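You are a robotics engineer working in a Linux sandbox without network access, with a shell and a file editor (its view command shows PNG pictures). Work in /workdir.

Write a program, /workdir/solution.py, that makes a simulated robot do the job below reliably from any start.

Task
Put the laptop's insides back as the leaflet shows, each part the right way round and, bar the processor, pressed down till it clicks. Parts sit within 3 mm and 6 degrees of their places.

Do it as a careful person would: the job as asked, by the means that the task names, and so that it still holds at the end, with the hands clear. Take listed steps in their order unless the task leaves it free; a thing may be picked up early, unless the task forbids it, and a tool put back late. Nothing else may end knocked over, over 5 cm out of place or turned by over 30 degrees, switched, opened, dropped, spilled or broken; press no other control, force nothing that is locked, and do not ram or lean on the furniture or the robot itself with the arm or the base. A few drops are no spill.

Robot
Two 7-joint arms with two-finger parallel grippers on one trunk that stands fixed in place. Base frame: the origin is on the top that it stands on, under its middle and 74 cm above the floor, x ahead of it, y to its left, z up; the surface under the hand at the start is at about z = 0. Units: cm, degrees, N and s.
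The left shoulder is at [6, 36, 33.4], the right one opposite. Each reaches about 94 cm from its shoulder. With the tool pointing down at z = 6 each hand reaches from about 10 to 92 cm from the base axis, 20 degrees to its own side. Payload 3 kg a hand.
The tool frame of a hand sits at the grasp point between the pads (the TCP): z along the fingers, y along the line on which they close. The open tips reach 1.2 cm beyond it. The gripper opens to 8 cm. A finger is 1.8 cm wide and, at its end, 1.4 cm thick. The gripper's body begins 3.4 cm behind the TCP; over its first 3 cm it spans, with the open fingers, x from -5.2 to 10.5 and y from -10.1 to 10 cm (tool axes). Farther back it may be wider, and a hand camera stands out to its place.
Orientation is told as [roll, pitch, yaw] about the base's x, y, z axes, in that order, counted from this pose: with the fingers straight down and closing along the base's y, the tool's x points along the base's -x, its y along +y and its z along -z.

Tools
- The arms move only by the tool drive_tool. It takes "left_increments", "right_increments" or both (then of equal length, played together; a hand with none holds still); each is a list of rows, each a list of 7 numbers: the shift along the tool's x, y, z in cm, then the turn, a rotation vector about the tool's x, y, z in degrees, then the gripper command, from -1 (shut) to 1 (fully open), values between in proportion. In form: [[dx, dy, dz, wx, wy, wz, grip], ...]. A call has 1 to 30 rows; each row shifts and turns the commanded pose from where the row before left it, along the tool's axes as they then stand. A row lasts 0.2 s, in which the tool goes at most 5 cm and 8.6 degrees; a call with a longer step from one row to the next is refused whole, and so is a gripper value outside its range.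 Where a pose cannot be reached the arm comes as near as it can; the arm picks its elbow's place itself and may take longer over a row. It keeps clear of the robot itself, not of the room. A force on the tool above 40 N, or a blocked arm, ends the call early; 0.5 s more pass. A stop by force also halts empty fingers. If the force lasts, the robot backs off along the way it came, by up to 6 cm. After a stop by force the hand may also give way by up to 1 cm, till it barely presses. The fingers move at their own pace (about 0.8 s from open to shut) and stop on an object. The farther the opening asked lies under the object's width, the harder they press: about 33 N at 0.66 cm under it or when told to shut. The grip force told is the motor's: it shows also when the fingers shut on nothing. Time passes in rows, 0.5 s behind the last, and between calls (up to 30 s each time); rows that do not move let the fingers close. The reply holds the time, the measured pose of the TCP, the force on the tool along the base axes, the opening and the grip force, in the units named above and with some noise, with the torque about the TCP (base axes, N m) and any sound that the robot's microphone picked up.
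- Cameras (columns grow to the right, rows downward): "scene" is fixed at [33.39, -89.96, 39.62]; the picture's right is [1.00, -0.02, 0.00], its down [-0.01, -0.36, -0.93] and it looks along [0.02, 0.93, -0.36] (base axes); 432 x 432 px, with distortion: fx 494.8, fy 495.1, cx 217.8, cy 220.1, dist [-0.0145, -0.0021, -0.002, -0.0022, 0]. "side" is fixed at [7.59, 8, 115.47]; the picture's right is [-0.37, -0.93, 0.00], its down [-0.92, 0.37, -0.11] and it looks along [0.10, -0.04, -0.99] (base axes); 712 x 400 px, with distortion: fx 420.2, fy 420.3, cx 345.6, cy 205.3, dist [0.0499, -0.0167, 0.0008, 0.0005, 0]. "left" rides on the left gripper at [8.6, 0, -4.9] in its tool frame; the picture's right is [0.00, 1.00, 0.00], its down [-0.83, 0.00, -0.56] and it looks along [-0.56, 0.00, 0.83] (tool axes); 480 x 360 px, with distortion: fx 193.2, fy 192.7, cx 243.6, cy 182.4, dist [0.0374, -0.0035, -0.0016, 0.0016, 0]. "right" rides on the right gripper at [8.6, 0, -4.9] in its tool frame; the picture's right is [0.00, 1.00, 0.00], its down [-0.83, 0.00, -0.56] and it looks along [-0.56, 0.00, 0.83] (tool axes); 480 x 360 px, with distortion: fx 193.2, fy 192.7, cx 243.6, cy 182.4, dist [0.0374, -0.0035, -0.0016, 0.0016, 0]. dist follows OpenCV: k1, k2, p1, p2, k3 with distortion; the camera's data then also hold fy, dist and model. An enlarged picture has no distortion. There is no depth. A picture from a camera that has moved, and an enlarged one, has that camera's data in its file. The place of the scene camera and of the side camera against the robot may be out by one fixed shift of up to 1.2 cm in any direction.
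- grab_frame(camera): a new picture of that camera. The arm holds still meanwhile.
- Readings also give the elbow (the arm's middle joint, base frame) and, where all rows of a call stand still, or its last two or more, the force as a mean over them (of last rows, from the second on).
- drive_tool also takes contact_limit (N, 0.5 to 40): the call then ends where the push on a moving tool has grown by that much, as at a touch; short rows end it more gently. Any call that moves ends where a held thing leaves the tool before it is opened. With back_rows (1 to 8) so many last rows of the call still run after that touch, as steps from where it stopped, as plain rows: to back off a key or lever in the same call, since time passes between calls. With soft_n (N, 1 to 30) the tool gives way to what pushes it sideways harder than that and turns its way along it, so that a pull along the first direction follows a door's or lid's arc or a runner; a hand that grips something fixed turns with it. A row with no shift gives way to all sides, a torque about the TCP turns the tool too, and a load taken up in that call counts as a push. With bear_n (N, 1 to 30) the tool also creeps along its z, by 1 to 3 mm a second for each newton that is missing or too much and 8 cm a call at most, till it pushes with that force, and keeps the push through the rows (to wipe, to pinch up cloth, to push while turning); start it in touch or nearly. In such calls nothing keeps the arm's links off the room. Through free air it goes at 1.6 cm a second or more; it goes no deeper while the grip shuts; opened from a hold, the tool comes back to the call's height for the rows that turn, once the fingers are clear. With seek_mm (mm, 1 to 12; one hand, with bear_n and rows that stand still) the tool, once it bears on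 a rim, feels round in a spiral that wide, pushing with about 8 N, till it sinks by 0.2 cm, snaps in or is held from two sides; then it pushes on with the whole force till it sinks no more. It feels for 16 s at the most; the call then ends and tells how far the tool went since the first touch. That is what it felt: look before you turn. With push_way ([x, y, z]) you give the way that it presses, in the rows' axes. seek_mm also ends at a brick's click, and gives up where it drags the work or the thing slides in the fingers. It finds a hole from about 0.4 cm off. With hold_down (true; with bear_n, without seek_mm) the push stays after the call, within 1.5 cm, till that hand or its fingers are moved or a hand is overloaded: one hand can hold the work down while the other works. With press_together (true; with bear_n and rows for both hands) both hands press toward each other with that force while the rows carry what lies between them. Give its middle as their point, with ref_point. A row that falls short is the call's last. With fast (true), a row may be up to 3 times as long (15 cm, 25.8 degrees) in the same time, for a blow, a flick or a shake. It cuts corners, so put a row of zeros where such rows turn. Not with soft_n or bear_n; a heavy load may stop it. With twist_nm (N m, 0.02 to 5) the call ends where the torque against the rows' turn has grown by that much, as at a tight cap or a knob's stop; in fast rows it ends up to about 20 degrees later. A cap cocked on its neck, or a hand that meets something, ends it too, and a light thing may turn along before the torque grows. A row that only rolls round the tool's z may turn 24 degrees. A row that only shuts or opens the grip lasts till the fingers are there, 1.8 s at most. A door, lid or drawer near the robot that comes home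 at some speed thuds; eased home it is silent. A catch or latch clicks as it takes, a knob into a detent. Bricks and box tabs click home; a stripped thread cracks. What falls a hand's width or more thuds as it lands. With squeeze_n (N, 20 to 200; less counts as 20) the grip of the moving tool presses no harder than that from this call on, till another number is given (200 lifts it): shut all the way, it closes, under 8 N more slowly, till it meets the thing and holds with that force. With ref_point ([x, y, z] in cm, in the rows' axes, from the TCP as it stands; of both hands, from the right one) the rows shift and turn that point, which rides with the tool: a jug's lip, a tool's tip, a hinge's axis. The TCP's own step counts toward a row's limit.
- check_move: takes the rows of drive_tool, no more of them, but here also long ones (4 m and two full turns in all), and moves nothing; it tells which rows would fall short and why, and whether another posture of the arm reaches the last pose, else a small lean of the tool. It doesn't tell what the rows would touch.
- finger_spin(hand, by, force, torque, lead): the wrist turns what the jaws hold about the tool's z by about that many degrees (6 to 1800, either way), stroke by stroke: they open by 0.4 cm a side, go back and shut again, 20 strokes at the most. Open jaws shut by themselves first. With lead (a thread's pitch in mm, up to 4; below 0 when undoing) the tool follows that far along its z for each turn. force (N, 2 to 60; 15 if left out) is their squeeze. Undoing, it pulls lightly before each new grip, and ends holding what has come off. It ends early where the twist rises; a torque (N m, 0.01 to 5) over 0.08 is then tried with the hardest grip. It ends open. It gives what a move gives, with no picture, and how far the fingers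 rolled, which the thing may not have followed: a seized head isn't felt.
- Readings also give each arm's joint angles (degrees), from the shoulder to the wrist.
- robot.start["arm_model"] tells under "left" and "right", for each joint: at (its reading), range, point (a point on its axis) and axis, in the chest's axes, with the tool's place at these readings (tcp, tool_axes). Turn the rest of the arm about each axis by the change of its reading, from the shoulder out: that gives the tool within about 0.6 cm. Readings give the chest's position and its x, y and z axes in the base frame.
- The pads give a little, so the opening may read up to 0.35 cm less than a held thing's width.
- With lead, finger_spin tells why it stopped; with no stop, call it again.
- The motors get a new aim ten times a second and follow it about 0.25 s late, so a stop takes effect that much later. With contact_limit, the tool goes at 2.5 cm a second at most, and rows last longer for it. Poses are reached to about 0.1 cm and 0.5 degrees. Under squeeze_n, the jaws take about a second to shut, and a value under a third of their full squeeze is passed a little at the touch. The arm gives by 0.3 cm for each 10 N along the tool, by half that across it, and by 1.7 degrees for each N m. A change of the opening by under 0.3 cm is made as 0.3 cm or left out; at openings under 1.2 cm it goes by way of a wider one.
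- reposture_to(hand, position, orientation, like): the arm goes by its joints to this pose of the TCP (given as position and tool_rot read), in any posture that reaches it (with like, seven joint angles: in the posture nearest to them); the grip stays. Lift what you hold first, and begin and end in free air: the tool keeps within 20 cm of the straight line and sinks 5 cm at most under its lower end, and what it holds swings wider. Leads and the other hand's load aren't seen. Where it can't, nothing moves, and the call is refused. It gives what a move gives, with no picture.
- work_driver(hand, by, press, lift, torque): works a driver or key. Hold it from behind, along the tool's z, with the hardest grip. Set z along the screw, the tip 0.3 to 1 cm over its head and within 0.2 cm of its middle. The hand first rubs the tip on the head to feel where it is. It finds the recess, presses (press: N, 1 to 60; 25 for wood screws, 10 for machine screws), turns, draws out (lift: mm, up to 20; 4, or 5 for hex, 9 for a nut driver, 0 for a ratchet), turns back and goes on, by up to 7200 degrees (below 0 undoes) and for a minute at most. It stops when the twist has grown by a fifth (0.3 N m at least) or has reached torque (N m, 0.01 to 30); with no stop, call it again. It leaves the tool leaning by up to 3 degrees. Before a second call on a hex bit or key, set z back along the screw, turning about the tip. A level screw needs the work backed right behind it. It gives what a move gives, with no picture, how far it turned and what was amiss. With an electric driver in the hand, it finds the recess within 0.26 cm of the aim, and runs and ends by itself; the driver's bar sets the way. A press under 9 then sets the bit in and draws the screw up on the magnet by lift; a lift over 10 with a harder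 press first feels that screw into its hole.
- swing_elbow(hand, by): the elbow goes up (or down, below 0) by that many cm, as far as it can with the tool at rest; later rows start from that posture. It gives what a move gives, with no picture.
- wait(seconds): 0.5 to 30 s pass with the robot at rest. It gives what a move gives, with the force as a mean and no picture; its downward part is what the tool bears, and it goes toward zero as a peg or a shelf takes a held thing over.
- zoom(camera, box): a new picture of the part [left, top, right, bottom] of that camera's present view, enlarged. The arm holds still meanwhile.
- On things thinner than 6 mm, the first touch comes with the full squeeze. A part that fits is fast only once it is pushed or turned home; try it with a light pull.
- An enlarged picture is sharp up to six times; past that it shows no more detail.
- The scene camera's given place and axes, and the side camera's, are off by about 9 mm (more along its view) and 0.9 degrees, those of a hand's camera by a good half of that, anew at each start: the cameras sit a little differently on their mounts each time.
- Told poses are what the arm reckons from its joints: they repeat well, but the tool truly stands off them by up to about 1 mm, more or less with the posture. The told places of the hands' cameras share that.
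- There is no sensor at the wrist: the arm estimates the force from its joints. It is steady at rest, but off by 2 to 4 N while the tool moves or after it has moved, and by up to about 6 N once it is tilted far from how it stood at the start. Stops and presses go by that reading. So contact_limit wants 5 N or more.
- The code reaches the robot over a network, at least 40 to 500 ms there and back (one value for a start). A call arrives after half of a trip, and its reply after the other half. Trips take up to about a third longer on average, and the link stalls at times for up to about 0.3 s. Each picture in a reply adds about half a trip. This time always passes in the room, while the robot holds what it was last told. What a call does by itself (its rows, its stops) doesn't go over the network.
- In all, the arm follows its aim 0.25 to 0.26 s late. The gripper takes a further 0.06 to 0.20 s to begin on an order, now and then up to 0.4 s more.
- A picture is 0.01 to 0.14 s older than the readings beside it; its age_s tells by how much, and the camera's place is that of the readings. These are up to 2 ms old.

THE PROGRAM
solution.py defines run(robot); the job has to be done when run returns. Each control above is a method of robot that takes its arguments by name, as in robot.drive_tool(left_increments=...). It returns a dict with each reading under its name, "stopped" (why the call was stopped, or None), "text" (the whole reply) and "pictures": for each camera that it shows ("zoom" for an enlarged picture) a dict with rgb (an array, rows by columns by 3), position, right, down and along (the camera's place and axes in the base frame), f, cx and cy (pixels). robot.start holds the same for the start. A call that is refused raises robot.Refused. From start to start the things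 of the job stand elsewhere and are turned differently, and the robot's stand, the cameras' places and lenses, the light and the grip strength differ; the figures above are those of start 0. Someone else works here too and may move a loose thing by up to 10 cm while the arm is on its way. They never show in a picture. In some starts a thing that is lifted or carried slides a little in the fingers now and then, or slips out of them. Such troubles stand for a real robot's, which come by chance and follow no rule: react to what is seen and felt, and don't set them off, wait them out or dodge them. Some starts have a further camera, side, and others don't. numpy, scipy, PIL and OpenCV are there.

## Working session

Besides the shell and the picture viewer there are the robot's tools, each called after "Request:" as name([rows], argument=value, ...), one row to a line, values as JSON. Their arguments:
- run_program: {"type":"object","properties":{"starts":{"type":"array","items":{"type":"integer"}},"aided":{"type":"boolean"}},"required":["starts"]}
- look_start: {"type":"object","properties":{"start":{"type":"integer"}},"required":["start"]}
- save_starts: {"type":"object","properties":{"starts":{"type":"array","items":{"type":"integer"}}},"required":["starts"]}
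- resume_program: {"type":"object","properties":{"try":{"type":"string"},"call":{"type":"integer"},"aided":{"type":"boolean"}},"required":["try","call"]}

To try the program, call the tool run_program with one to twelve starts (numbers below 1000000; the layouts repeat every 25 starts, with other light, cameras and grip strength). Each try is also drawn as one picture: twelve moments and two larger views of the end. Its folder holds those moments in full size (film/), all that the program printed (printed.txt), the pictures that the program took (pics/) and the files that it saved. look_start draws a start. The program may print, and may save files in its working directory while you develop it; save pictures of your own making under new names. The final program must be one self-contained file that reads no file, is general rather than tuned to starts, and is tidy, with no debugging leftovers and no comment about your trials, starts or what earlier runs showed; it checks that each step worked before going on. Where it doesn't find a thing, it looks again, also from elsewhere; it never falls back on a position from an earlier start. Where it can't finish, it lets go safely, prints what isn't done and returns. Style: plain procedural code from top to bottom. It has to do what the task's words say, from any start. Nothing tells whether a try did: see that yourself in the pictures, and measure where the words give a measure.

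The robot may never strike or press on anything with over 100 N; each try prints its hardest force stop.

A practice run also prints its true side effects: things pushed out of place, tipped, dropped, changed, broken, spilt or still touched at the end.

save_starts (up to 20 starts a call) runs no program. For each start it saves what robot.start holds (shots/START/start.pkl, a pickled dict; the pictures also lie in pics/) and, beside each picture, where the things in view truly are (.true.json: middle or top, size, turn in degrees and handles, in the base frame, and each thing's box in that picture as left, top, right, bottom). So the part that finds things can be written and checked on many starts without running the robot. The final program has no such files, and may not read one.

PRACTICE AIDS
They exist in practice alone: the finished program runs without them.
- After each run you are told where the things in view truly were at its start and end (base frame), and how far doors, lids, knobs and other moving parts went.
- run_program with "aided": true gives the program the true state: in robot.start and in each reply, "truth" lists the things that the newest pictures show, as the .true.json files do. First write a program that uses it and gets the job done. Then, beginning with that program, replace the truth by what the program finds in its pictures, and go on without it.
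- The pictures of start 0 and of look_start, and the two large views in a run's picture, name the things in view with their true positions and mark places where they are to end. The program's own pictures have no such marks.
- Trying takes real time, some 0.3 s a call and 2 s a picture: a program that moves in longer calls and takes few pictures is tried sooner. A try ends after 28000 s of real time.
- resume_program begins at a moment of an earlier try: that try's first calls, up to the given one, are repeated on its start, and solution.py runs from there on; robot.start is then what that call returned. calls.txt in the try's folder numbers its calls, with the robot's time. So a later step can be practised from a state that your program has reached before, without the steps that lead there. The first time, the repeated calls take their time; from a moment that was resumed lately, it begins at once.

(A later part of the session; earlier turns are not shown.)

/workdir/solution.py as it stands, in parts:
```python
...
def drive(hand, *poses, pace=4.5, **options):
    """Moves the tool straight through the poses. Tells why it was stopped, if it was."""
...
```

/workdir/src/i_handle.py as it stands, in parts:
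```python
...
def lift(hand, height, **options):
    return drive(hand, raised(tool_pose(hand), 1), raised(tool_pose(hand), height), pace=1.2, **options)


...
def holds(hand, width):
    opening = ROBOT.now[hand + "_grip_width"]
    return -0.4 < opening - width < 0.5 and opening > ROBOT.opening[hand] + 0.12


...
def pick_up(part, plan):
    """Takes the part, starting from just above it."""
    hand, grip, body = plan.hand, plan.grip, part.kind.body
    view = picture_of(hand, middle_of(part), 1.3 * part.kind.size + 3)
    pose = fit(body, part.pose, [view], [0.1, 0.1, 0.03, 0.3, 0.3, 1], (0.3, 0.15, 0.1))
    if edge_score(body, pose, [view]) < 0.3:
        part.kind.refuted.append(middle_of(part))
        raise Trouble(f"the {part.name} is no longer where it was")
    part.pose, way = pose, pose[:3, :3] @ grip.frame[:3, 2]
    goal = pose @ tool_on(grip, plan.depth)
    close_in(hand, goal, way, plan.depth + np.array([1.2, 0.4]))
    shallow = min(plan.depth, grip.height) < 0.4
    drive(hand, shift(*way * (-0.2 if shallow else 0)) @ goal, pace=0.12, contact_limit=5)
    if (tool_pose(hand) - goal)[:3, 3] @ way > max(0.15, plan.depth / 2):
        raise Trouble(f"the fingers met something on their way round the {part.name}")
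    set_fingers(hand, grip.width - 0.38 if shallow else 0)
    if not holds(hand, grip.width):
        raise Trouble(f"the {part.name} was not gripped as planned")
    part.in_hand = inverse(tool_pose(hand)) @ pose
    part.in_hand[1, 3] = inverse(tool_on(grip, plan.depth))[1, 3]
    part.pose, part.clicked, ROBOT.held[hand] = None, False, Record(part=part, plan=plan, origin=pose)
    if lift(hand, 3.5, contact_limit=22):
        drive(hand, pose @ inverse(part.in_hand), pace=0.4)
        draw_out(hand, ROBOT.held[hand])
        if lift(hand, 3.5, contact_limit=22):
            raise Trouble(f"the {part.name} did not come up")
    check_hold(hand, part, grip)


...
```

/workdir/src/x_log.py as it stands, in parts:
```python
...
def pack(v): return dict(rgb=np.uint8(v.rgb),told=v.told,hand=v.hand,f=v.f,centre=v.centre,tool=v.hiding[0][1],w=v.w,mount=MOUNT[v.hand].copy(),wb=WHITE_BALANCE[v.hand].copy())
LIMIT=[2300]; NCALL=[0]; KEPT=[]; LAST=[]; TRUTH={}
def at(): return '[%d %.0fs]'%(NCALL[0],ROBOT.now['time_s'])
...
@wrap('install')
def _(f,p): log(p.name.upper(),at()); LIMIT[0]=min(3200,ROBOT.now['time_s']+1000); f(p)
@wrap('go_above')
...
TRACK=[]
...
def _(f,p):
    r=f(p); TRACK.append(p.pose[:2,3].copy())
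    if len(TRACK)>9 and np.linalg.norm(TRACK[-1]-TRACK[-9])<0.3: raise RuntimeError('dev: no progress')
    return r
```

```bash
cd /workdir; export OMP_NUM_THREADS=1 OPENBLAS_NUM_THREADS=1; python3 - <<'E'
import sys; sys.path.insert(0,'v'); from ed import *
sub('i_handle.py','''    if lift(hand, 3.5, contact_limit=22):
        drive(hand, pose''','''    if lift(hand, 3.5, contact_limit=22) and holds(hand, grip.width):
        drive(hand, pose''')
sub('x_log.py','LIMIT=[2300]','LIMIT=[6500]')
sub('x_log.py','LIMIT[0]=min(3200,','LIMIT[0]=min(8000,')
sub('x_log.py','len(TRACK)>9 and np.linalg.norm(TRACK[-1]-TRACK[-9])','len(TRACK)>11 and np.linalg.norm(TRACK[-1]-TRACK[-11])')
E
cat v/build; v/build log; python3 -c "import ast;ast.parse(open('solution.py').read())"; python3 -m pyflakes solution.py 2>/dev/null | head; cp -r src old/src_1100; du -sh runs; df -h /workdir | tail -1
```

```text
#!/bin/bash
# v/build [experiment]  -> solution.py
cd /workdir
python3 - "$@" <<'P'
import sys,glob
fs=sorted(glob.glob('src/[a-w]_*.py'))+['src/x_%s.py'%a for a in sys.argv[1:]]
open('solution.py','w').write('\n\n'.join(open(f).read() for f in fs))
P
python3 -c "import ast;ast.parse(open('solution.py').read())"
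8.6G	runs
/dev/vda        252G   11G   72G  13% /
```

Request:
run_program(starts=[401,405,420,415,419,418,411,414,421,413])

```text
start 401: the program ran to its end; ended at 2953 s after 1769 calls; force stops 6, the hardest at 41 N; side effects: none; picture: runs/037_start401/film.png
truly, at the start (base frame, cm): processor middle [37.9, -2.5, 1.1], turned 0.0 degrees; main board middle [33.4, 46.8, 1.0], turned -178.0 degrees; cooling fan middle [19.5, 30.6, 0.7], turned -35.0 degrees; hard drive middle [34.5, 31.7, 0.6], turned -69.0 degrees; flat battery middle [53.6, -29.0, 1.0], turned 21.0 degrees; speaker middle [38.9, -22.5, 1.4], turned -90.0 degrees; speaker middle [40.9, -29.3, 0.8], turned -90.0 degrees; lid hinge middle [23.0, -17.3, 1.2], turned 7.0 degrees; lid hinge middle [19.5, -44.6, 0.6], turned -171.0 degrees; power jack middle [46.7, 17.4, 0.9], turned 85.0 degrees; port board middle [31.4, -36.5, 1.3], turned -90.0 degrees; memory stick middle [24.6, -25.0, 1.0], turned -90.0 degrees; memory stick middle [24.6, -36.0, 1.0], turned -88.0 degrees; radio card middle [37.7, -33.6, 1.0], turned -104.0 degrees; coin cell middle [35.4, -40.5, 0.4], turned -88.0 degrees; heat sink middle [15.0, 7.4, 0.9], turned -133.0 degrees
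truly, at the end (base frame, cm): processor middle [42.7, 2.3, 2.3], turned -90.0 degrees; main board middle [41.2, -2.5, 2.4], turned -90.0 degrees; cooling fan middle [38.4, 11.2, 1.9], turned -90.0 degrees; hard drive middle [30.1, 7.1, 1.8], turned -90.0 degrees; flat battery middle [30.1, -5.5, 1.8], turned -90.0 degrees; speaker middle [29.6, -15.3, 1.9], turned -90.0 degrees; speaker middle [29.6, 13.3, 1.9], turned 90.0 degrees; lid hinge middle [45.8, -14.2, 2.0], turned -90.0 degrees; lid hinge middle [45.8, 11.6, 2.0], turned -90.0 degrees; power jack middle [42.0, -15.6, 2.0], turned -90.0 degrees; port board middle [37.2, -15.0, 1.9], turned -90.0 degrees; memory stick middle [38.4, -7.1, 2.3], turned -90.0 degrees; memory stick middle [44.0, -7.1, 2.3], turned -90.0 degrees; radio card middle [37.7, 3.5, 2.3], turned -90.0 degrees; coin cell middle [37.6, -1.3, 2.3], turned 111.0 degrees; heat sink middle [42.8, 6.5, 2.5], turned -91.0 degrees
All parts are in place.

start 405: the program ran to its end; ended at 5753 s after 2554 calls; force stops 2, the hardest at 40 N; side effects: none; picture: runs/037_start405/film.png
truly, at the start (base frame, cm): processor middle [34.4, -19.4, 1.1], turned 171.0 degrees; main board middle [45.9, 23.5, 1.7], turned -90.0 degrees; cooling fan middle [38.2, 36.9, 0.7], turned 86.0 degrees; hard drive middle [27.9, 36.4, 0.6], turned 63.0 degrees; flat battery middle [53.6, -40.2, 0.9], turned 98.0 degrees; speaker middle [40.5, -29.2, 0.8], turned -91.0 degrees; speaker middle [38.9, -32.7, 1.4], turned -90.0 degrees; lid hinge middle [35.0, -51.6, 0.6], turned -10.0 degrees; lid hinge middle [7.7, -23.7, 0.6], turned 24.0 degrees; power jack middle [54.8, 22.2, 0.6], turned -36.0 degrees; port board middle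 [37.8, -39.1, 1.3], turned -106.0 degrees; memory stick middle [24.6, -30.0, 1.0], turned -90.0 degrees; memory stick middle [24.6, -40.2, 1.0], turned -90.0 degrees; radio card middle [31.3, -35.1, 1.0], turned -98.0 degrees; coin cell middle [41.3, -47.2, 0.4], turned -83.0 degrees; heat sink middle [20.0, 5.2, 1.4], turned -73.0 degrees
truly, at the end (base frame, cm): processor middle [42.7, -2.7, 2.3], turned -89.0 degrees; main board middle [41.2, -7.5, 2.4], turned -90.0 degrees; cooling fan middle [38.4, 6.2, 1.9], turned -90.0 degrees; hard drive middle [27.9, 36.4, 0.6], turned 63.0 degrees; flat battery middle [53.6, -40.2, 0.9], turned 98.0 degrees; speaker middle [40.5, -29.2, 0.8], turned -91.0 degrees; speaker middle [38.9, -32.7, 1.4], turned -90.0 degrees; lid hinge middle [35.0, -51.6, 0.6], turned -10.0 degrees; lid hinge middle [7.7, -23.7, 0.6], turned 24.0 degrees; power jack middle [54.8, 22.2, 0.6], turned -36.0 degrees; port board middle [37.8, -39.1, 1.3], turned -106.0 degrees; memory stick middle [24.6, -30.0, 1.0], turned -90.0 degrees; memory stick middle [24.6, -40.2, 1.0], turned -90.0 degrees; radio card middle [31.3, -35.1, 1.0], turned -98.0 degrees; coin cell middle [41.3, -47.2, 0.4], turned -83.0 degrees; heat sink middle [15.0, -1.0, 1.4], turned -135.0 degrees
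CRASH

start 420: the program ran to its end; ended at 3724 s after 2009 calls; force stops 1, the hardest at 40 N; side effects: none; picture: runs/037_start420/film.png
truly, at the start (base frame, cm): processor middle [34.1, -17.0, 1.1], turned -78.0 degrees; main board middle [45.9, 13.5, 1.7], turned -90.0 degrees; cooling fan middle [34.3, 32.8, 0.6], turned -64.0 degrees; hard drive middle [22.4, 27.8, 0.6], turned -10.0 degrees; flat battery middle [56.1, -46.5, 0.6], turned -58.0 degrees; speaker middle [37.8, -37.6, 1.4], turned -90.0 degrees; speaker middle [40.8, -41.1, 0.8], turned -89.0 degrees; lid hinge middle [11.2, -54.9, 0.6], turned 11.0 degrees; lid hinge middle [27.8, -46.4, 0.8], turned 55.0 degrees; power jack middle [50.0, -2.6, 0.6], turned 32.0 degrees; port board middle [31.4, -51.5, 1.3], turned -90.0 degrees; memory stick middle [24.6, -40.0, 1.0], turned -90.0 degrees; memory stick middle [24.6, -50.2, 1.0], turned -90.0 degrees; radio card middle [33.1, -44.9, 0.8], turned -85.0 degrees; coin cell middle [42.9, -55.3, 0.4], turned -114.0 degrees; heat sink middle [21.7, -3.0, 1.5], turned 26.0 degrees
truly, at the end (base frame, cm): processor middle [42.7, -12.7, 2.3], turned -90.0 degrees; main board middle [41.2, -17.5, 2.4], turned -90.0 degrees; cooling fan middle [38.4, -3.8, 1.9], turned -90.0 degrees; hard drive middle [30.1, -7.9, 1.8], turned -90.0 degrees; flat battery middle [30.1, -20.5, 1.8], turned -90.0 degrees; speaker middle [29.6, -30.3, 1.9], turned -90.0 degrees; speaker middle [29.6, -1.7, 1.9], turned -90.0 degrees; lid hinge middle [45.8, -29.2, 2.0], turned 90.0 degrees; lid hinge middle [45.8, -3.4, 2.0], turned 90.0 degrees; power jack middle [42.0, -30.6, 2.0], turned -90.0 degrees; port board middle [37.2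, -30.0, 1.9], turned -90.0 degrees; memory stick middle [44.0, -22.1, 2.3], turned -90.0 degrees; memory stick middle [38.4, -22.1, 2.3], turned -90.0 degrees; radio card middle [37.7, -11.5, 2.3], turned -89.0 degrees; coin cell middle [37.6, -16.3, 2.3], turned -33.0 degrees; heat sink middle [42.8, -8.5, 2.5], turned -90.0 degrees
All parts are in place.

start 415: the program ran to its end; ended at 3540 s after 2185 calls; force stops 4, the hardest at 40 N; side effects: none; picture: runs/037_start415/film.png
truly, at the start (base frame, cm): processor middle [34.5, -4.7, 1.1], turned -131.0 degrees; main board middle [45.5, 40.5, 1.7], turned -56.0 degrees; cooling fan middle [22.4, 28.0, 1.2], turned -71.0 degrees; hard drive middle [20.2, 13.2, 0.4], turned -98.0 degrees; flat battery middle [53.0, -32.3, 0.9], turned -149.0 degrees; speaker middle [38.9, -17.5, 1.4], turned -90.0 degrees; speaker middle [40.2, -20.8, 0.8], turned -92.0 degrees; lid hinge middle [50.9, -22.1, 0.8], turned -87.0 degrees; lid hinge middle [9.3, -20.6, 0.6], turned 17.0 degrees; power jack middle [30.8, 39.8, 0.8], turned -77.0 degrees; port board middle [38.1, -28.0, 1.2], turned -116.0 degrees; memory stick middle [24.6, -20.0, 1.0], turned -90.0 degrees; memory stick middle [24.6, -30.2, 1.0], turned -90.0 degrees; radio card middle [31.4, -25.0, 1.0], turned -90.0 degrees; coin cell middle [32.8, -35.5, 0.4], turned -82.0 degrees; heat sink middle [24.0, 40.7, 1.3], turned -67.0 degrees
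truly, at the end (base frame, cm): processor middle [42.7, 7.3, 2.3], turned -90.0 degrees; main board middle [41.1, 2.5, 2.4], turned -90.0 degrees; cooling fan middle [38.4, 16.2, 1.9], turned -90.0 degrees; hard drive middle [30.1, 12.1, 1.8], turned -90.0 degrees; flat battery middle [30.1, -0.5, 1.8], turned -90.0 degrees; speaker middle [29.6, 18.3, 1.9], turned -90.0 degrees; speaker middle [29.6, -10.3, 1.9], turned -90.0 degrees; lid hinge middle [45.8, 16.6, 2.0], turned 90.0 degrees; lid hinge middle [45.8, -9.2, 2.0], turned 90.0 degrees; power jack middle [42.0, -10.6, 2.0], turned -90.0 degrees; port board middle [37.2, -10.0, 1.9], turned -90.0 degrees; memory stick middle [38.4, -2.1, 2.3], turned -90.0 degrees; memory stick middle [44.0, -2.1, 2.3], turned -90.0 degrees; radio card middle [37.7, 8.5, 2.3], turned -90.0 degrees; coin cell middle [37.5, 3.7, 2.3], turned -56.0 degrees; heat sink middle [42.8, 11.5, 2.5], turned -90.0 degrees
All parts are in place.

start 419: the program ran to its end; ended at 3160 s after 1718 calls; force stops 4, the hardest at 40 N; side effects: none; picture: runs/037_start419/film.png
truly, at the start (base frame, cm): processor middle [40.3, -0.9, 1.1], turned 61.0 degrees; main board middle [21.9, 22.7, 2.0], turned -107.0 degrees; cooling fan middle [19.5, 4.7, 0.6], turned -34.0 degrees; hard drive middle [44.3, 27.0, 1.2], turned -23.0 degrees; flat battery middle [12.5, -13.1, 0.5], turned 110.0 degrees; speaker middle [38.9, -17.5, 1.4], turned -90.0 degrees; speaker middle [38.4, -20.9, 1.0], turned -96.0 degrees; lid hinge middle [36.1, -43.3, 0.6], turned 116.0 degrees; lid hinge middle [45.7, -33.1, 0.8], turned 47.0 degrees; power jack middle [20.9, 49.3, 0.6], turned -10.0 degrees; port board middle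 [38.7, -27.0, 1.0], turned -72.0 degrees; memory stick middle [24.6, -20.0, 1.0], turned -90.0 degrees; memory stick middle [24.6, -30.2, 1.0], turned -90.0 degrees; radio card middle [31.4, -25.0, 1.0], turned -90.0 degrees; coin cell middle [35.2, -36.5, 0.4], turned -103.0 degrees; heat sink middle [35.1, 31.6, 1.4], turned -90.0 degrees
truly, at the end (base frame, cm): processor middle [42.7, 7.3, 2.3], turned -90.0 degrees; main board middle [41.2, 2.5, 2.4], turned -90.0 degrees; cooling fan middle [38.4, 16.2, 1.9], turned -90.0 degrees; hard drive middle [30.1, 12.1, 1.8], turned -90.0 degrees; flat battery middle [30.1, -0.5, 1.8], turned -90.0 degrees; speaker middle [29.6, 18.3, 1.9], turned -90.0 degrees; speaker middle [29.6, -10.3, 1.9], turned -90.0 degrees; lid hinge middle [45.8, -9.2, 2.0], turned 89.0 degrees; lid hinge middle [45.8, 16.6, 2.0], turned 90.0 degrees; power jack middle [42.0, -10.6, 2.0], turned -90.0 degrees; port board middle [37.2, -10.0, 1.9], turned -90.0 degrees; memory stick middle [44.0, -2.1, 2.3], turned -90.0 degrees; memory stick middle [38.4, -2.1, 2.3], turned -90.0 degrees; radio card middle [37.7, 8.5, 2.3], turned -91.0 degrees; coin cell middle [37.6, 3.7, 2.3], turned 36.0 degrees; heat sink middle [42.8, 11.4, 2.5], turned -91.0 degrees
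All parts are in place.

start 418: the program ran to its end; ended at 1690 s after 1031 calls; force stops 1, the hardest at 40 N; side effects: none; picture: runs/037_start418/film.png
truly, at the start (base frame, cm): processor middle [28.5, -24.4, 0.9], turned 5.0 degrees; main board middle [50.4, 27.2, 1.7], turned 170.0 degrees; cooling fan middle [30.4, 21.9, 1.1], turned -107.0 degrees; hard drive middle [14.1, 0.1, 0.4], turned 24.0 degrees; flat battery middle [9.7, -16.6, 0.5], turned -82.0 degrees; speaker middle [38.9, -27.5, 1.4], turned -90.0 degrees; speaker middle [38.9, -32.7, 1.4], turned -90.0 degrees; lid hinge middle [64.5, -28.4, 0.6], turned 18.0 degrees; lid hinge middle [26.4, -51.6, 0.6], turned -156.0 degrees; power jack middle [15.9, 12.0, 0.6], turned 161.0 degrees; port board middle [31.4, -41.5, 1.3], turned -90.0 degrees; memory stick middle [24.6, -30.0, 1.0], turned -90.0 degrees; memory stick middle [24.6, -40.2, 1.0], turned -90.0 degrees; radio card middle [31.4, -34.7, 1.0], turned -85.0 degrees; coin cell middle [39.1, -38.9, 1.0], turned -90.0 degrees; heat sink middle [40.7, 43.0, 0.9], turned 161.0 degrees
truly, at the end (base frame, cm): processor middle [42.8, -2.7, 2.3], turned -90.0 degrees; main board middle [41.2, -7.5, 2.4], turned -90.0 degrees; cooling fan middle [38.4, 6.2, 1.9], turned -89.0 degrees; hard drive middle [14.1, 0.1, 0.4], turned 24.0 degrees; flat battery middle [9.7, -16.6, 0.5], turned -82.0 degrees; speaker middle [38.9, -27.5, 1.4], turned -90.0 degrees; speaker middle [38.9, -32.7, 1.4], turned -90.0 degrees; lid hinge middle [64.5, -28.4, 0.6], turned 18.0 degrees; lid hinge middle [45.8, 6.6, 2.0], turned -90.0 degrees; power jack middle [15.9, 12.0, 0.6], turned 161.0 degrees; port board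 middle [31.4, -41.5, 1.3], turned -90.0 degrees; memory stick middle [38.5, -12.1, 2.3], turned -90.0 degrees; memory stick middle [44.1, -12.1, 2.3], turned -90.0 degrees; radio card middle [37.6, -1.5, 2.3], turned -90.0 degrees; coin cell middle [37.6, -6.3, 2.3], turned 171.0 degrees; heat sink middle [42.8, 1.5, 2.5], turned -91.0 degrees
Stopped: the lid hinge is not in place; the last hitch was that there is no way to grip the lid hinge
Not done: lid hinge, port board, power jack, speaker, speaker, flat battery, hard drive

start 411: the program ran to its end; ended at 1196 s after 780 calls; force stops 1, the hardest at 40 N; side effects: none; picture: runs/037_start411/film.png
truly, at the start (base frame, cm): processor middle [50.6, -18.7, 0.2], turned -99.0 degrees; main board middle [45.7, 21.0, 1.7], turned -176.0 degrees; cooling fan middle [17.9, -5.8, 0.6], turned 26.0 degrees; hard drive middle [20.3, 13.8, 0.5], turned 95.0 degrees; flat battery middle [52.3, -55.4, 0.6], turned 84.0 degrees; speaker middle [38.2, -39.2, 1.0], turned -87.0 degrees; speaker middle [36.8, -47.2, 1.0], turned -97.0 degrees; lid hinge middle [24.5, -59.2, 0.8], turned -83.0 degrees; lid hinge middle [10.8, -51.5, 0.6], turned -145.0 degrees; power jack middle [31.5, 21.2, 0.8], turned 56.0 degrees; port board middle [37.5, -53.9, 1.3], turned -107.0 degrees; memory stick middle [24.6, -40.0, 1.0], turned -90.0 degrees; memory stick middle [24.6, -50.2, 1.0], turned -90.0 degrees; radio card middle [31.4, -45.0, 1.0], turned -90.0 degrees; coin cell middle [31.4, -57.0, 1.0], turned -90.0 degrees; heat sink middle [22.3, 31.6, 0.9], turned 163.0 degrees
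truly, at the end (base frame, cm): processor middle [42.7, -12.7, 2.3], turned -90.0 degrees; main board middle [41.2, -17.5, 2.4], turned -90.0 degrees; cooling fan middle [38.4, -3.8, 1.9], turned -90.0 degrees; hard drive middle [30.1, -7.9, 1.8], turned -90.0 degrees; flat battery middle [30.1, -20.5, 1.8], turned -90.0 degrees; speaker middle [29.6, -1.7, 1.9], turned 90.0 degrees; speaker middle [29.6, -30.3, 1.9], turned -90.0 degrees; lid hinge middle [45.8, -29.2, 2.0], turned 89.0 degrees; lid hinge middle [45.8, -3.4, 2.0], turned 90.0 degrees; power jack middle [42.0, -30.6, 2.0], turned -90.0 degrees; port board middle [37.2, -30.0, 1.9], turned -90.0 degrees; memory stick middle [38.5, -22.1, 2.3], turned -90.0 degrees; memory stick middle [44.1, -22.1, 2.3], turned -90.0 degrees; radio card middle [37.6, -11.5, 2.3], turned -90.0 degrees; coin cell middle [37.5, -16.3, 2.3], turned -10.0 degrees; heat sink middle [42.8, -8.5, 2.5], turned -91.0 degrees
All parts are in place.

start 414: the program ran to its end; ended at 1066 s after 829 calls; force stops 2, the hardest at 40 N; side effects: none; picture: runs/037_start414/film.png
truly, at the start (base frame, cm): processor middle [37.3, -55.6, 0.7], turned -10.0 degrees; main board middle [48.4, 19.7, 1.7], turned -83.0 degrees; cooling fan middle [17.1, 15.8, 0.6], turned 156.0 degrees; hard drive middle [10.2, 2.9, 0.4], turned 108.0 degrees; flat battery middle [51.4, -46.4, 1.1], turned -144.0 degrees; speaker middle [38.9, -37.5, 1.4], turned -90.0 degrees; speaker middle [37.9, -41.1, 1.0], turned -84.0 degrees; lid hinge middle [36.2, -64.0, 0.6], turned 36.0 degrees; lid hinge middle [29.2, -37.1, 1.1], turned 83.0 degrees; power jack middle [51.4, -4.8, 0.6], turned -56.0 degrees; port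 board middle [31.4, -51.5, 1.3], turned -90.0 degrees; memory stick middle [24.6, -40.0, 1.0], turned -90.0 degrees; memory stick middle [24.6, -50.2, 1.0], turned -90.0 degrees; radio card middle [39.1, -49.2, 1.0], turned -66.0 degrees; coin cell middle [26.3, -57.4, 0.4], turned -83.0 degrees; heat sink middle [32.8, 15.0, 1.3], turned 62.0 degrees
truly, at the end (base frame, cm): processor middle [42.7, -12.7, 2.3], turned -90.0 degrees; main board middle [41.2, -17.5, 2.4], turned -90.0 degrees; cooling fan middle [38.4, -3.8, 1.9], turned -90.0 degrees; hard drive middle [30.1, -7.9, 1.8], turned -90.0 degrees; flat battery middle [30.1, -20.5, 1.8], turned -90.0 degrees; speaker middle [29.6, -1.7, 1.9], turned -90.0 degrees; speaker middle [29.6, -30.3, 1.9], turned 90.0 degrees; lid hinge middle [45.8, -3.4, 2.0], turned -90.0 degrees; lid hinge middle [45.8, -29.2, 2.0], turned 90.0 degrees; power jack middle [42.0, -30.6, 2.0], turned -90.0 degrees; port board middle [37.2, -30.0, 1.9], turned -90.0 degrees; memory stick middle [44.1, -22.1, 2.3], turned -90.0 degrees; memory stick middle [38.5, -22.1, 2.3], turned -90.0 degrees; radio card middle [37.7, -11.5, 2.3], turned -91.0 degrees; coin cell middle [37.6, -16.3, 2.3], turned 57.0 degrees; heat sink middle [42.8, -8.5, 2.5], turned -91.0 degrees
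All parts are in place.

start 421: the program ran to its end; ended at 1137 s after 913 calls; force stops 3, the hardest at 40 N; side effects: none; picture: runs/037_start421/film.png
truly, at the start (base frame, cm): processor middle [5.8, -16.3, 0.2], turned 94.0 degrees; main board middle [51.5, 27.8, 1.6], turned -118.0 degrees; cooling fan middle [34.8, 31.5, 1.3], turned -13.0 degrees; hard drive middle [19.3, 18.6, 0.8], turned -173.0 degrees; flat battery middle [40.1, -51.0, 0.6], turned 149.0 degrees; speaker middle [37.0, -27.5, 1.4], turned -88.0 degrees; speaker middle [38.6, -37.3, 1.1], turned -74.0 degrees; lid hinge middle [51.4, -24.9, 0.8], turned -20.0 degrees; lid hinge middle [51.0, -10.6, 0.6], turned 83.0 degrees; power jack middle [29.0, 26.8, 1.2], turned 117.0 degrees; port board middle [31.4, -41.5, 1.3], turned -90.0 degrees; memory stick middle [24.6, -30.0, 1.0], turned -90.0 degrees; memory stick middle [24.6, -40.2, 1.0], turned -90.0 degrees; radio card middle [31.6, -34.9, 1.0], turned -75.0 degrees; coin cell middle [26.7, -47.7, 0.4], turned -93.0 degrees; heat sink middle [21.7, -9.5, 1.5], turned 48.0 degrees
truly, at the end (base frame, cm): processor middle [42.8, -2.7, 2.3], turned -90.0 degrees; main board middle [41.2, -7.5, 2.4], turned -90.0 degrees; cooling fan middle [38.4, 6.2, 1.9], turned -90.0 degrees; hard drive middle [30.1, 2.1, 1.8], turned -90.0 degrees; flat battery middle [30.1, -10.5, 1.8], turned -90.0 degrees; speaker middle [29.6, -20.3, 1.9], turned -90.0 degrees; speaker middle [29.6, 8.3, 1.9], turned -90.0 degrees; lid hinge middle [45.8, -19.2, 2.0], turned 90.0 degrees; lid hinge middle [45.8, 6.6, 2.0], turned -90.0 degrees; power jack middle [42.0, -20.6, 2.0], turned -90.0 degrees; port board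 middle [37.2, -20.0, 1.9], turned -90.0 degrees; memory stick middle [44.1, -12.1, 2.3], turned -90.0 degrees; memory stick middle [38.5, -12.1, 2.3], turned -90.0 degrees; radio card middle [37.6, -1.5, 2.3], turned -89.0 degrees; coin cell middle [37.6, -6.3, 2.3], turned -108.0 degrees; heat sink middle [42.8, 1.5, 2.5], turned -91.0 degrees
All parts are in place.

start 413: the program ran to its end; ended at 1703 s after 983 calls; force stops 1, the hardest at 40 N; side effects: none; picture: runs/037_start413/film.png
truly, at the start (base frame, cm): processor middle [15.4, -24.5, 0.2], turned 74.0 degrees; main board middle [43.9, 27.7, 1.1], turned 16.0 degrees; cooling fan middle [48.7, 5.1, 1.2], turned 78.0 degrees; hard drive middle [20.6, 16.3, 0.8], turned 75.0 degrees; flat battery middle [56.4, -49.0, 0.9], turned -168.0 degrees; speaker middle [37.3, -39.1, 0.8], turned -88.0 degrees; speaker middle [38.9, -42.7, 1.4], turned -90.0 degrees; lid hinge middle [27.9, -43.1, 0.8], turned 144.0 degrees; lid hinge middle [45.1, -42.0, 1.4], turned 127.0 degrees; power jack middle [26.8, 22.8, 0.8], turned -132.0 degrees; port board middle [37.0, -53.8, 1.2], turned -110.0 degrees; memory stick middle [24.6, -40.0, 1.0], turned -90.0 degrees; memory stick middle [24.6, -50.2, 1.0], turned -90.0 degrees; radio card middle [31.4, -45.0, 1.0], turned -90.0 degrees; coin cell middle [26.3, -57.2, 0.4], turned -101.0 degrees; heat sink middle [19.1, -15.6, 1.5], turned 0.0 degrees
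truly, at the end (base frame, cm): processor middle [42.7, -12.7, 2.3], turned -91.0 degrees; main board middle [41.2, -17.5, 2.4], turned -90.0 degrees; cooling fan middle [38.4, -3.8, 1.9], turned -90.0 degrees; hard drive middle [20.6, 16.3, 0.8], turned 75.0 degrees; flat battery middle [56.4, -49.0, 0.9], turned -168.0 degrees; speaker middle [37.3, -39.1, 0.8], turned -88.0 degrees; speaker middle [38.9, -42.7, 1.4], turned -90.0 degrees; lid hinge middle [27.9, -43.1, 0.8], turned 144.0 degrees; lid hinge middle [45.1, -42.0, 1.4], turned 127.0 degrees; power jack middle [26.8, 22.8, 0.8], turned -132.0 degrees; port board middle [37.0, -53.8, 1.2], turned -110.0 degrees; memory stick middle [44.1, -22.1, 2.4], turned -90.0 degrees; memory stick middle [24.6, -50.4, 1.0], turned -90.0 degrees; radio card middle [37.6, -11.5, 2.3], turned -90.0 degrees; coin cell middle [37.6, -16.3, 2.3], turned -45.0 degrees; heat sink middle [42.8, -8.5, 2.5], turned -91.0 degrees
Stopped: the memory stick was not found
Not done: memory stick, memory stick, lid hinge, lid hinge, port board, power jack, speaker, speaker, flat battery, hard drive
```

```bash
cd /workdir; sed -n '/^HEAT SINK/,$p' runs/037_start405/log.txt | cut -c1-190 | head -70
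```

```text
HEAT SINK [2040 4751s]
   recognise [2046 4757s] 2 views cpu 2 [21.19  1.22  1.65] yaw -69 tilt 90
  examine [2052 4765s] heat sink left True [20.03  5.07  1.36] yaw -68 tilt 90 ev 0.45 
  plan [2052 4765s] heat sink right ASIDE [19.93 -4.06  1.5 ] yaw -90 tilt 90 w 4.59 [-8.88  0.5  -0.93] pitch 0 depth 1.10 drop 0.00 spread 0.9 cost 1.6
   hold [2064 4801s] w 4.93 [-0.01  0.02 -0.02] [-0.   -0.4   0.09] 0.37
   hold [2067 4803s] w 4.93 [ 0.01  0.02 -0.02] [-0.06 -0.02 -0.07] 0.42
   release [2071 4810s] [ 0.04 -0.04  0.02 -0.19  0.1   0.23] [-0.3, 0.5, -0.7]
   recognise [2079 4820s] 2 views cpu 2 [18.96 -3.85  1.26] yaw -93 tilt 91
  examine [2085 4829s] heat sink right True [19.49  0.11  1.42] yaw -88 tilt 109 ev 0.36 
  plan [2085 4829s] heat sink right ASIDE [19.93 -4.06  1.5 ] yaw -90 tilt 90 w 4.59 [-8.88  0.5  -0.93] pitch 0 depth 1.10 drop 0.00 spread 0.9 cost 1.2
   hold [2094 4856s] w 4.93 [-0.01  0.   -0.01] [-0.04 -0.28  0.05] 0.46
   hold [2097 4858s] w 4.93 [ 0.03  0.03 -0.05] [-0.15 -0.28 -0.2 ] 0.43
   release [2101 4865s] [-0.01 -0.    0.01 -0.24 -0.11  0.08] [-2.7, 0.0, 1.8]
   recognise [2109 4876s] 2 views cpu 2 [19.92 -3.97  1.62] yaw -87 tilt 90
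  examine [2115 4885s] heat sink right True [19.97  0.06  1.38] yaw -85 tilt 90 ev 0.43 
  plan [2115 4885s] heat sink left ASIDE [13.12 -4.84  1.56] yaw -135 tilt 42 w 4.59 [-8.88  0.5  -0.93] pitch 24 depth 1.07 drop 0.00 spread 0.9 cost 6.4
   hold [2126 4919s] w 4.95 [0.03 0.03 0.1 ] [ 0.28  0.88 -0.09] 0.53
   hold [2129 4924s] w 4.95 [0.05 0.03 0.05] [ 0.2   0.25 -0.25] 0.43
   release [2133 4930s] [ 0.07 -0.05  0.05  0.2   0.11  0.11] [0.2, -0.1, -1.6]
     check row 25: the arm would meet the other arm; short by 1.6 cm and 0.0 degrees; no clear posture reaches the last p
   TROUBLE [2136 4934s] the left hand cannot reach [12. -9. 13.]
     check row 25: the arm would meet the other arm; short by 2.2 cm and 0.0 degrees; no clear posture reaches the last p
   TROUBLE [2137 4934s] the left hand cannot reach [10. -9. 18.]
     check row 24: the arm would meet the other arm; short by 0.9 cm and 7.0 degrees; no clear posture reaches the last p
   TROUBLE [2138 4934s] the left hand cannot reach [ 13. -13.  25.]
   recognise [2147 4954s] 2 views cpu 2 [12.48 -4.07  1.55] yaw -131 tilt 89
  examine [2153 4963s] heat sink right True [15.34 -1.25  1.37] yaw -131 tilt 89 ev 0.39 
  plan [2153 4963s] heat sink right ASIDE [19.96 -4.06  1.56] yaw -90 tilt 33 w 4.59 [-8.88  0.5  -0.42] pitch -12 depth 0.60 drop 0.00 spread 0.9 cost 4.4
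   hold [2162 4986s] w 4.93 [-0.01  0.01  0.01] [ 0.   -0.13 -0.08] 0.35
   hold [2165 4992s] w 4.93 [ 0.03 -0.03 -0.04] [-0.19  0.03  0.35] 0.36
   release [2169 4999s] [ 0.1   0.01  0.18 -0.2  -0.03  0.08] [0.0, -0.9, 0.4]
   recognise [2177 5008s] 2 views cpu 1 [18.91 -4.18  1.59] yaw -84 tilt 89
  examine [2183 5017s] heat sink right True [18.83 -0.16  1.3 ] yaw -84 tilt 90 ev 0.42 
  plan [2183 5017s] heat sink right ASIDE [19.93 -4.06  1.5 ] yaw -90 tilt 90 w 4.59 [-8.88  0.5  -0.93] pitch 0 depth 1.06 drop 0.00 spread 0.9 cost 1.5
   hold [2192 5043s] w 4.95 [ 0.01  0.01 -0.01] [-0.03 -0.09 -0.05] 0.38
   hold [2195 5045s] w 4.95 [-0.    0.01 -0.02] [-0.06 -0.11  0.03] 0.39
   release [2199 5052s] [-0.01  0.    0.   -0.17 -0.03 -0.  ] [-0.2, 1.2, 2.8]
   recognise [2207 5063s] 2 views cpu 2 [20.05 -3.93  1.6 ] yaw -88 tilt 89
  examine [2213 5073s] heat sink right True [20.14  0.1   1.35] yaw -86 tilt 90 ev 0.43 
  plan [2213 5073s] heat sink right ASIDE [19.96 -2.06  1.56] yaw -90 tilt 42 w 4.59 [-8.88  0.5  -0.42] pitch 24 depth 0.73 drop 0.00 spread 0.9 cost 8.8
   hold [2222 5100s] w 4.93 [-0.02 -0.01  0.06] [ 0.24 -0.16  0.15] 0.48
   hold [2225 5103s] w 4.93 [-0.06  0.   -0.16] [-0.64 -0.23  0.23] 0.32
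   release [2229 5110s] [-0.01 -0.02  0.04 -0.35  0.32 -0.18] [-2.2, 0.8, 2.3]
   recognise [2238 5124s] 2 views cpu 1 [18.58 -1.99  1.62] yaw -89 tilt 89
  examine [2244 5133s] heat sink right True [18.83  2.02  1.32] yaw -88 tilt 90 ev 0.42 
  plan [2244 5133s] heat sink right ASIDE [19.96 -2.06  1.56] yaw -90 tilt 42 w 4.59 [-8.88  0.5  -0.42] pitch 24 depth 0.73 drop 0.00 spread 0.9 cost 7.6
   hold [2253 5160s] w 4.93 [-0.03 -0.02  0.02] [ 0.11 -0.04  0.18] 0.44
   hold [2256 5163s] w 4.93 [-0.03  0.   -0.1 ] [-0.48 -0.07  0.11] 0.36
   release [2260 5169s] [ 0.01  0.01  0.08 -0.12  0.15 -0.08] [-2.0, -0.8, 1.1]
   recognise [2269 5184s] 2 views cpu 1 [18.8  -1.91  1.63] yaw -88 tilt 89
  examine [2275 5192s] heat sink right True [18.94  2.1   1.33] yaw -87 tilt 90 ev 0.41 
  plan [2275 5192s] heat sink left ASIDE [13.12 -4.84  1.56] yaw -135 tilt 42 w 4.59 [-8.88  0.5  -0.42] pitch 24 depth 0.73 drop 0.00 spread 0.9 cost 7.6
     stretch [2277 5207s] left [-147.8, 59.0, 124.2, 138.4, -45.7, 86.6, 38.9]
   hold [2289 5234s] w 4.95 [-0.03  0.01 -0.06] [-0.2  -0.29  0.1 ] 0.50
   hold [2292 5239s] w 4.93 [0.06 0.   0.05] [ 0.26  0.49 -0.32] 0.43
   release [2296 5245s] [ 0.03  0.   -0.06  0.22 -0.34  0.03] [-0.2, 0.4, -1.1]
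   recognise [2304 5258s] 2 views cpu 1 [12.07 -3.81  1.54] yaw -134 tilt 90
  examine [2310 5265s] heat sink left True [15.01 -1.11  1.5 ] yaw -137 tilt 90 ev 0.46 
  plan [2310 5265s] heat sink left ASIDE [39.97 34.01  1.76] yaw 180 tilt 33 w 4.59 [-8.88  0.5  -0.93] pitch -12 depth 0.86 drop 0.09 spread 0.9 cost 5.3
   TROUBLE [2313 5277s] the heat sink is no longer where it was
   recognise [2319 5284s] 2 views cpu 2 [12.13 -3.76  1.68] yaw -135 tilt 90
  examine [2325 5292s] heat sink left True [15.06 -1.11  1.5 ] yaw -137 tilt 90 ev 0.37 
  plan [2325 5292s] heat sink left ASIDE [39.97 34.01  1.76] yaw 180 tilt 33 w 4.59 [-8.88  0.5  -0.93] pitch -12 depth 0.86 drop 0.09 spread 0.9 cost 8.8
   TROUBLE [2328 5303s] the heat sink is no longer where it was
   recognise [2334 5312s] 2 views cpu 2 None
  examine [2340 5320s] heat sink left True [15.07 -1.07  1.33] yaw -133 tilt 89 ev 0.37 
  plan [2340 5320s] heat sink right ASIDE [19.96 -4.06  1.56] yaw -90 tilt 33 w 4.59 [-8.88  0.5  -0.42] pitch -12 depth 0.60 drop 0.00 spread 0.9 cost 8.8
   hold [2351 5353s] w 4.93 [-0.02 -0.01 -0.01] [ 0.04 -0.09 -0.09] 0.36
   hold [2354 5358s] w 4.93 [ 0.04 -0.04 -0.06] [0.31 0.22 0.11] 0.34
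   release [2358 5364s] [ 0.06  0.03 -0.01  0.31 -0.38 -0.18] [-0.8, -1.5, -0.1]
```

```bash
cd /workdir; sed -n '/^MEMORY STICK/,$p' runs/037_start413/log.txt | cut -c1-170 | head -70; echo ======; awk '/^LID HINGE/{n++} n>=2' runs/037_start418/log.txt | cut -c1-190 | head -30
```

```text
MEMORY STICK [561 981s]
   recognise [567 986s] 2 views cpu 2 [ 24.58 -40.04   0.69] yaw -89 tilt 0
  examine [573 994s] memory stick right True [ 24.58 -40.04   0.84] yaw -89 tilt 0 ev 0.31 
  plan [573 994s] memory stick right SEAT w 6.80 [0.  0.5 0.3] pitch 35 depth 0.24 drop 0.23 spread 0.9 cost 6.6
   hold [582 1014s] w 6.73 [0.03 0.09 0.02] [-0.01  0.59 -0.2 ] 0.62
   hold [585 1018s] w 6.73 [ 0.02 -0.02  0.01] [-0.01 -0.27 -0.02] 0.66
   seat [-0.11 -0.07 -0.01 -0.   -0.    0.03]
   release [590 1025s] [ 0.03  0.02  0.4  -0.01  0.22  0.13] [2.2, 1.0, 0.4]
   recognise [598 1037s] 2 views cpu 2 [ 43.98 -21.93   1.83] yaw -88 tilt 4
  examine [604 1047s] memory stick right False False False 
   recognise [607 1058s] 1 views cpu 1 
      memory stick [ 44.02 -22.2    2.2 ] yaw -89 tilt 0
   recognise [613 1065s] 2 views cpu 2 [ 43.93 -22.1    2.  ] yaw -89 tilt 1
  examine [619 1076s] memory stick right True [ 44.04 -22.17   2.38] yaw -89 tilt 0 ev 0.45 [-0.12 -0.27  0.12 -0.15  0.11  0.32]
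  plan [619 1076s] memory stick right SEAT w 3.00 [0.  0.  0.3] pitch 0 depth 0.26 drop 0.00 spread 0.9 cost 0.4
   hold [628 1099s] w 2.93 [-0.01  0.13  0.05] [ 0.06 -0.35 -0.18] 0.46
   hold [631 1102s] w 2.93 [-0.04  0.01 -0.01] [ 0.   -0.22 -0.06] 0.47
   seat [-0.19 -0.01 -0.01 -0.01 -0.01  0.02]
   release [636 1110s] [-0.03  0.02  0.1  -0.18 -0.18 -0.05] [1.2, 0.0, 0.9]
   recognise [644 1119s] 2 views cpu 2 [ 43.98 -22.12   2.05] yaw -89 tilt 1
  examine [650 1130s] memory stick right False False False 
   recognise [653 1141s] 1 views cpu 1 
      memory stick [ 38.5  -22.31   1.79] yaw -68 tilt 179
   recognise [659 1148s] 2 views cpu 1 [ 43.99 -18.88   2.21] yaw -89 tilt 1
  examine [665 1158s] memory stick right False False False 
   recognise [671 1171s] 2 views cpu 2 [ 25.08 -48.8    0.65] yaw 91 tilt 1
  examine [671 1171s] memory stick right False False False 
   recognise [677 1180s] 2 views cpu 2 None
  examine [677 1180s] memory stick right False False False 
   recognise [683 1188s] 2 views cpu 2 None
  examine [683 1188s] memory stick right False False False 
   recognise [739 1264s] 18 views cpu 15 
      memory stick [ 43.99 -24.21   2.85] yaw -89 tilt 25 
      memory stick [ 23.96 -48.93   1.58] yaw -88 tilt 20 
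      lid hinge [ 27.72 -43.42   0.8 ] yaw 148 tilt 2 
      lid hinge [ 45.21 -42.3    1.42] yaw 126 tilt 1 
      port board [ 37.02 -54.     0.64] yaw -109 tilt 6 
      power jack [27.09 22.73  0.97] yaw -147 tilt 92 
      speaker [ 37.04 -39.25   0.78] yaw 92 tilt 3 
      speaker [ 38.68 -42.81   1.4 ] yaw 90 tilt 3 
      flat battery [ 56.31 -49.14   0.56] yaw -168 tilt 1 
      hard drive [20.57 16.08  0.38] yaw 75 tilt 4
   recognise [747 1292s] 2 views cpu 2 [ 43.95 -18.92   1.97] yaw -89 tilt 1
  examine [753 1303s] memory stick right False False False 
   recognise [759 1316s] 2 views cpu 2 None
  examine [759 1316s] memory stick right False False False 
   recognise [765 1327s] 2 views cpu 2 [ 44.1  -20.35   2.18] yaw -89 tilt 1
  examine [771 1336s] memory stick right False False False 
   recognise [777 1350s] 2 views cpu 2 None
  examine [777 1350s] memory stick right False False False 
   recognise [833 1430s] 18 views cpu 17 
      memory stick [ 25.1  -48.72   1.69] yaw -89 tilt 14 
      memory stick [ 24.99 -50.67   1.04] yaw -90 tilt 1 
      lid hinge [ 27.74 -43.45   0.8 ] yaw 148 tilt 2 
      lid hinge [ 45.21 -42.19   1.45] yaw 126 tilt 2 
      port board [ 36.66 -53.59   0.54] yaw -108 tilt 7 
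      power jack [27.04 22.88  0.97] yaw -134 tilt 88 
      speaker [ 38.47 -42.96   0.84] yaw 91 tilt 1 
      speaker [ 37.05 -39.29   0.79] yaw 92 tilt 3 
      flat battery [ 56.21 -49.06   0.54] yaw -168 tilt 0 
      hard drive [20.36 16.08  0.63] yaw 76 tilt 5
   recognise [841 1460s] 2 views cpu 2 None
  examine [841 1460s] memory stick right False False False 
   recognise [897 1531s] 18 views cpu 17 
      memory stick [ 24.53 -50.52   1.01] yaw -89 tilt 0 
      memory stick [ 44.08 -23.9    2.2 ] yaw -90 tilt 1 
      lid hinge [ 45.08 -42.3    1.43] yaw 127 tilt 1 
      lid hinge [ 27.75 -43.2    0.81] yaw 142 tilt 4 
      port board [ 36.85 -53.87   0.68] yaw -110 tilt 8 
      power jack [26.92 22.93  0.88] yaw -43 tilt 88 
======
LID HINGE [613 998s]
   recognise [619 1004s] 2 views cpu 2 [54.51  1.5   0.51] yaw 91 tilt 6
  examine [625 1011s] lid hinge right True [54.52  1.57  0.17] yaw 66 tilt 176 ev 0.44 
  slideplan [625 1011s] lid hinge None
   TROUBLE [625 1011s] there is no way to grip the lid hinge
   recognise [631 1022s] 2 views cpu 1 [54.51  1.47  0.36] yaw 91 tilt 5
  examine [637 1029s] lid hinge right True [54.85  1.57  0.66] yaw -99 tilt 177 ev 0.42 
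  slideplan [637 1029s] lid hinge None
   TROUBLE [637 1029s] there is no way to grip the lid hinge
   recognise [643 1039s] 2 views cpu 1 [54.41  4.65  0.44] yaw 92 tilt 5
  examine [649 1045s] lid hinge right True [54.52  1.57  0.83] yaw -88 tilt 1 ev 0.40 
  slideplan [649 1045s] lid hinge None
   TROUBLE [649 1045s] there is no way to grip the lid hinge
   recognise [655 1058s] 2 views cpu 1 [54.41  4.65  0.5 ] yaw 92 tilt 5
  examine [661 1064s] lid hinge right True [54.76  4.64  0.7 ] yaw -86 tilt 179 ev 0.51 
  slideplan [661 1064s] lid hinge None
   TROUBLE [661 1064s] there is no way to grip the lid hinge
  examine [673 1079s] lid hinge right True [54.76  4.53  0.68] yaw 154 tilt 178 ev 0.48 
  slideplan [673 1079s] lid hinge None
   TROUBLE [673 1079s] there is no way to grip the lid hinge
  examine [685 1094s] lid hinge right True [54.78  4.45  0.78] yaw 91 tilt 170 ev 0.48 
  slideplan [685 1094s] lid hinge None
   TROUBLE [685 1094s] there is no way to grip the lid hinge
  examine [697 1109s] lid hinge right True [54.77  4.51  0.74] yaw 117 tilt 172 ev 0.50 
  slideplan [697 1109s] lid hinge None
   TROUBLE [697 1109s] there is no way to grip the lid hinge
  examine [709 1125s] lid hinge right True [54.79  4.47  0.8 ] yaw 131 tilt 170 ev 0.45 
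  slideplan [709 1125s] lid hinge None
   TROUBLE [709 1125s] there is no way to grip the lid hinge
  examine [721 1140s] lid hinge right True [54.8   4.45  0.78] yaw 113 tilt 169 ev 0.51 
```

```bash
cd /workdir; export OMP_NUM_THREADS=1 OPENBLAS_NUM_THREADS=1; python3 v/ex.py 037_start413 examine memory 560 4; cp /tmp/a.png /tmp/b.png; python3 v/ex.py 037_start418 examine hinge 620 3; grep -n "lid hinge" runs/037_start418/log.txt | head -12 | cut -c1-150
```

```text
13:      lid hinge [ 26.31 -51.48   0.6 ] yaw 25 tilt 1 
14:      lid hinge [54.4   1.19  1.81] yaw 87 tilt 27 
182:  examine [581 948s] lid hinge right True [ 26.35 -51.56   0.62] yaw 24 tilt 0 ev 0.65 
183:  plan [581 948s] lid hinge right SEAT w 2.40 [0.   0.   1.25] pitch 24 depth 0.63 drop 0.00 spread 0.9 cost 1.9
188:  examine [606 985s] lid hinge right True [45.85  6.61  2.14] yaw 90 tilt 0 ev 0.77 [-0.02  0.05  0.22 -0.06 -0.15 -0.02]
196:  examine [625 1011s] lid hinge right True [54.52  1.57  0.17] yaw 66 tilt 176 ev 0.44 
197:  slideplan [625 1011s] lid hinge None
198:   TROUBLE [625 1011s] there is no way to grip the lid hinge
200:  examine [637 1029s] lid hinge right True [54.85  1.57  0.66] yaw -99 tilt 177 ev 0.42 
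201:  slideplan [637 1029s] lid hinge None
202:   TROUBLE [637 1029s] there is no way to grip the lid hinge
204:  examine [649 1045s] lid hinge right True [54.52  1.57  0.83] yaw -88 tilt 1 ev 0.40 
```

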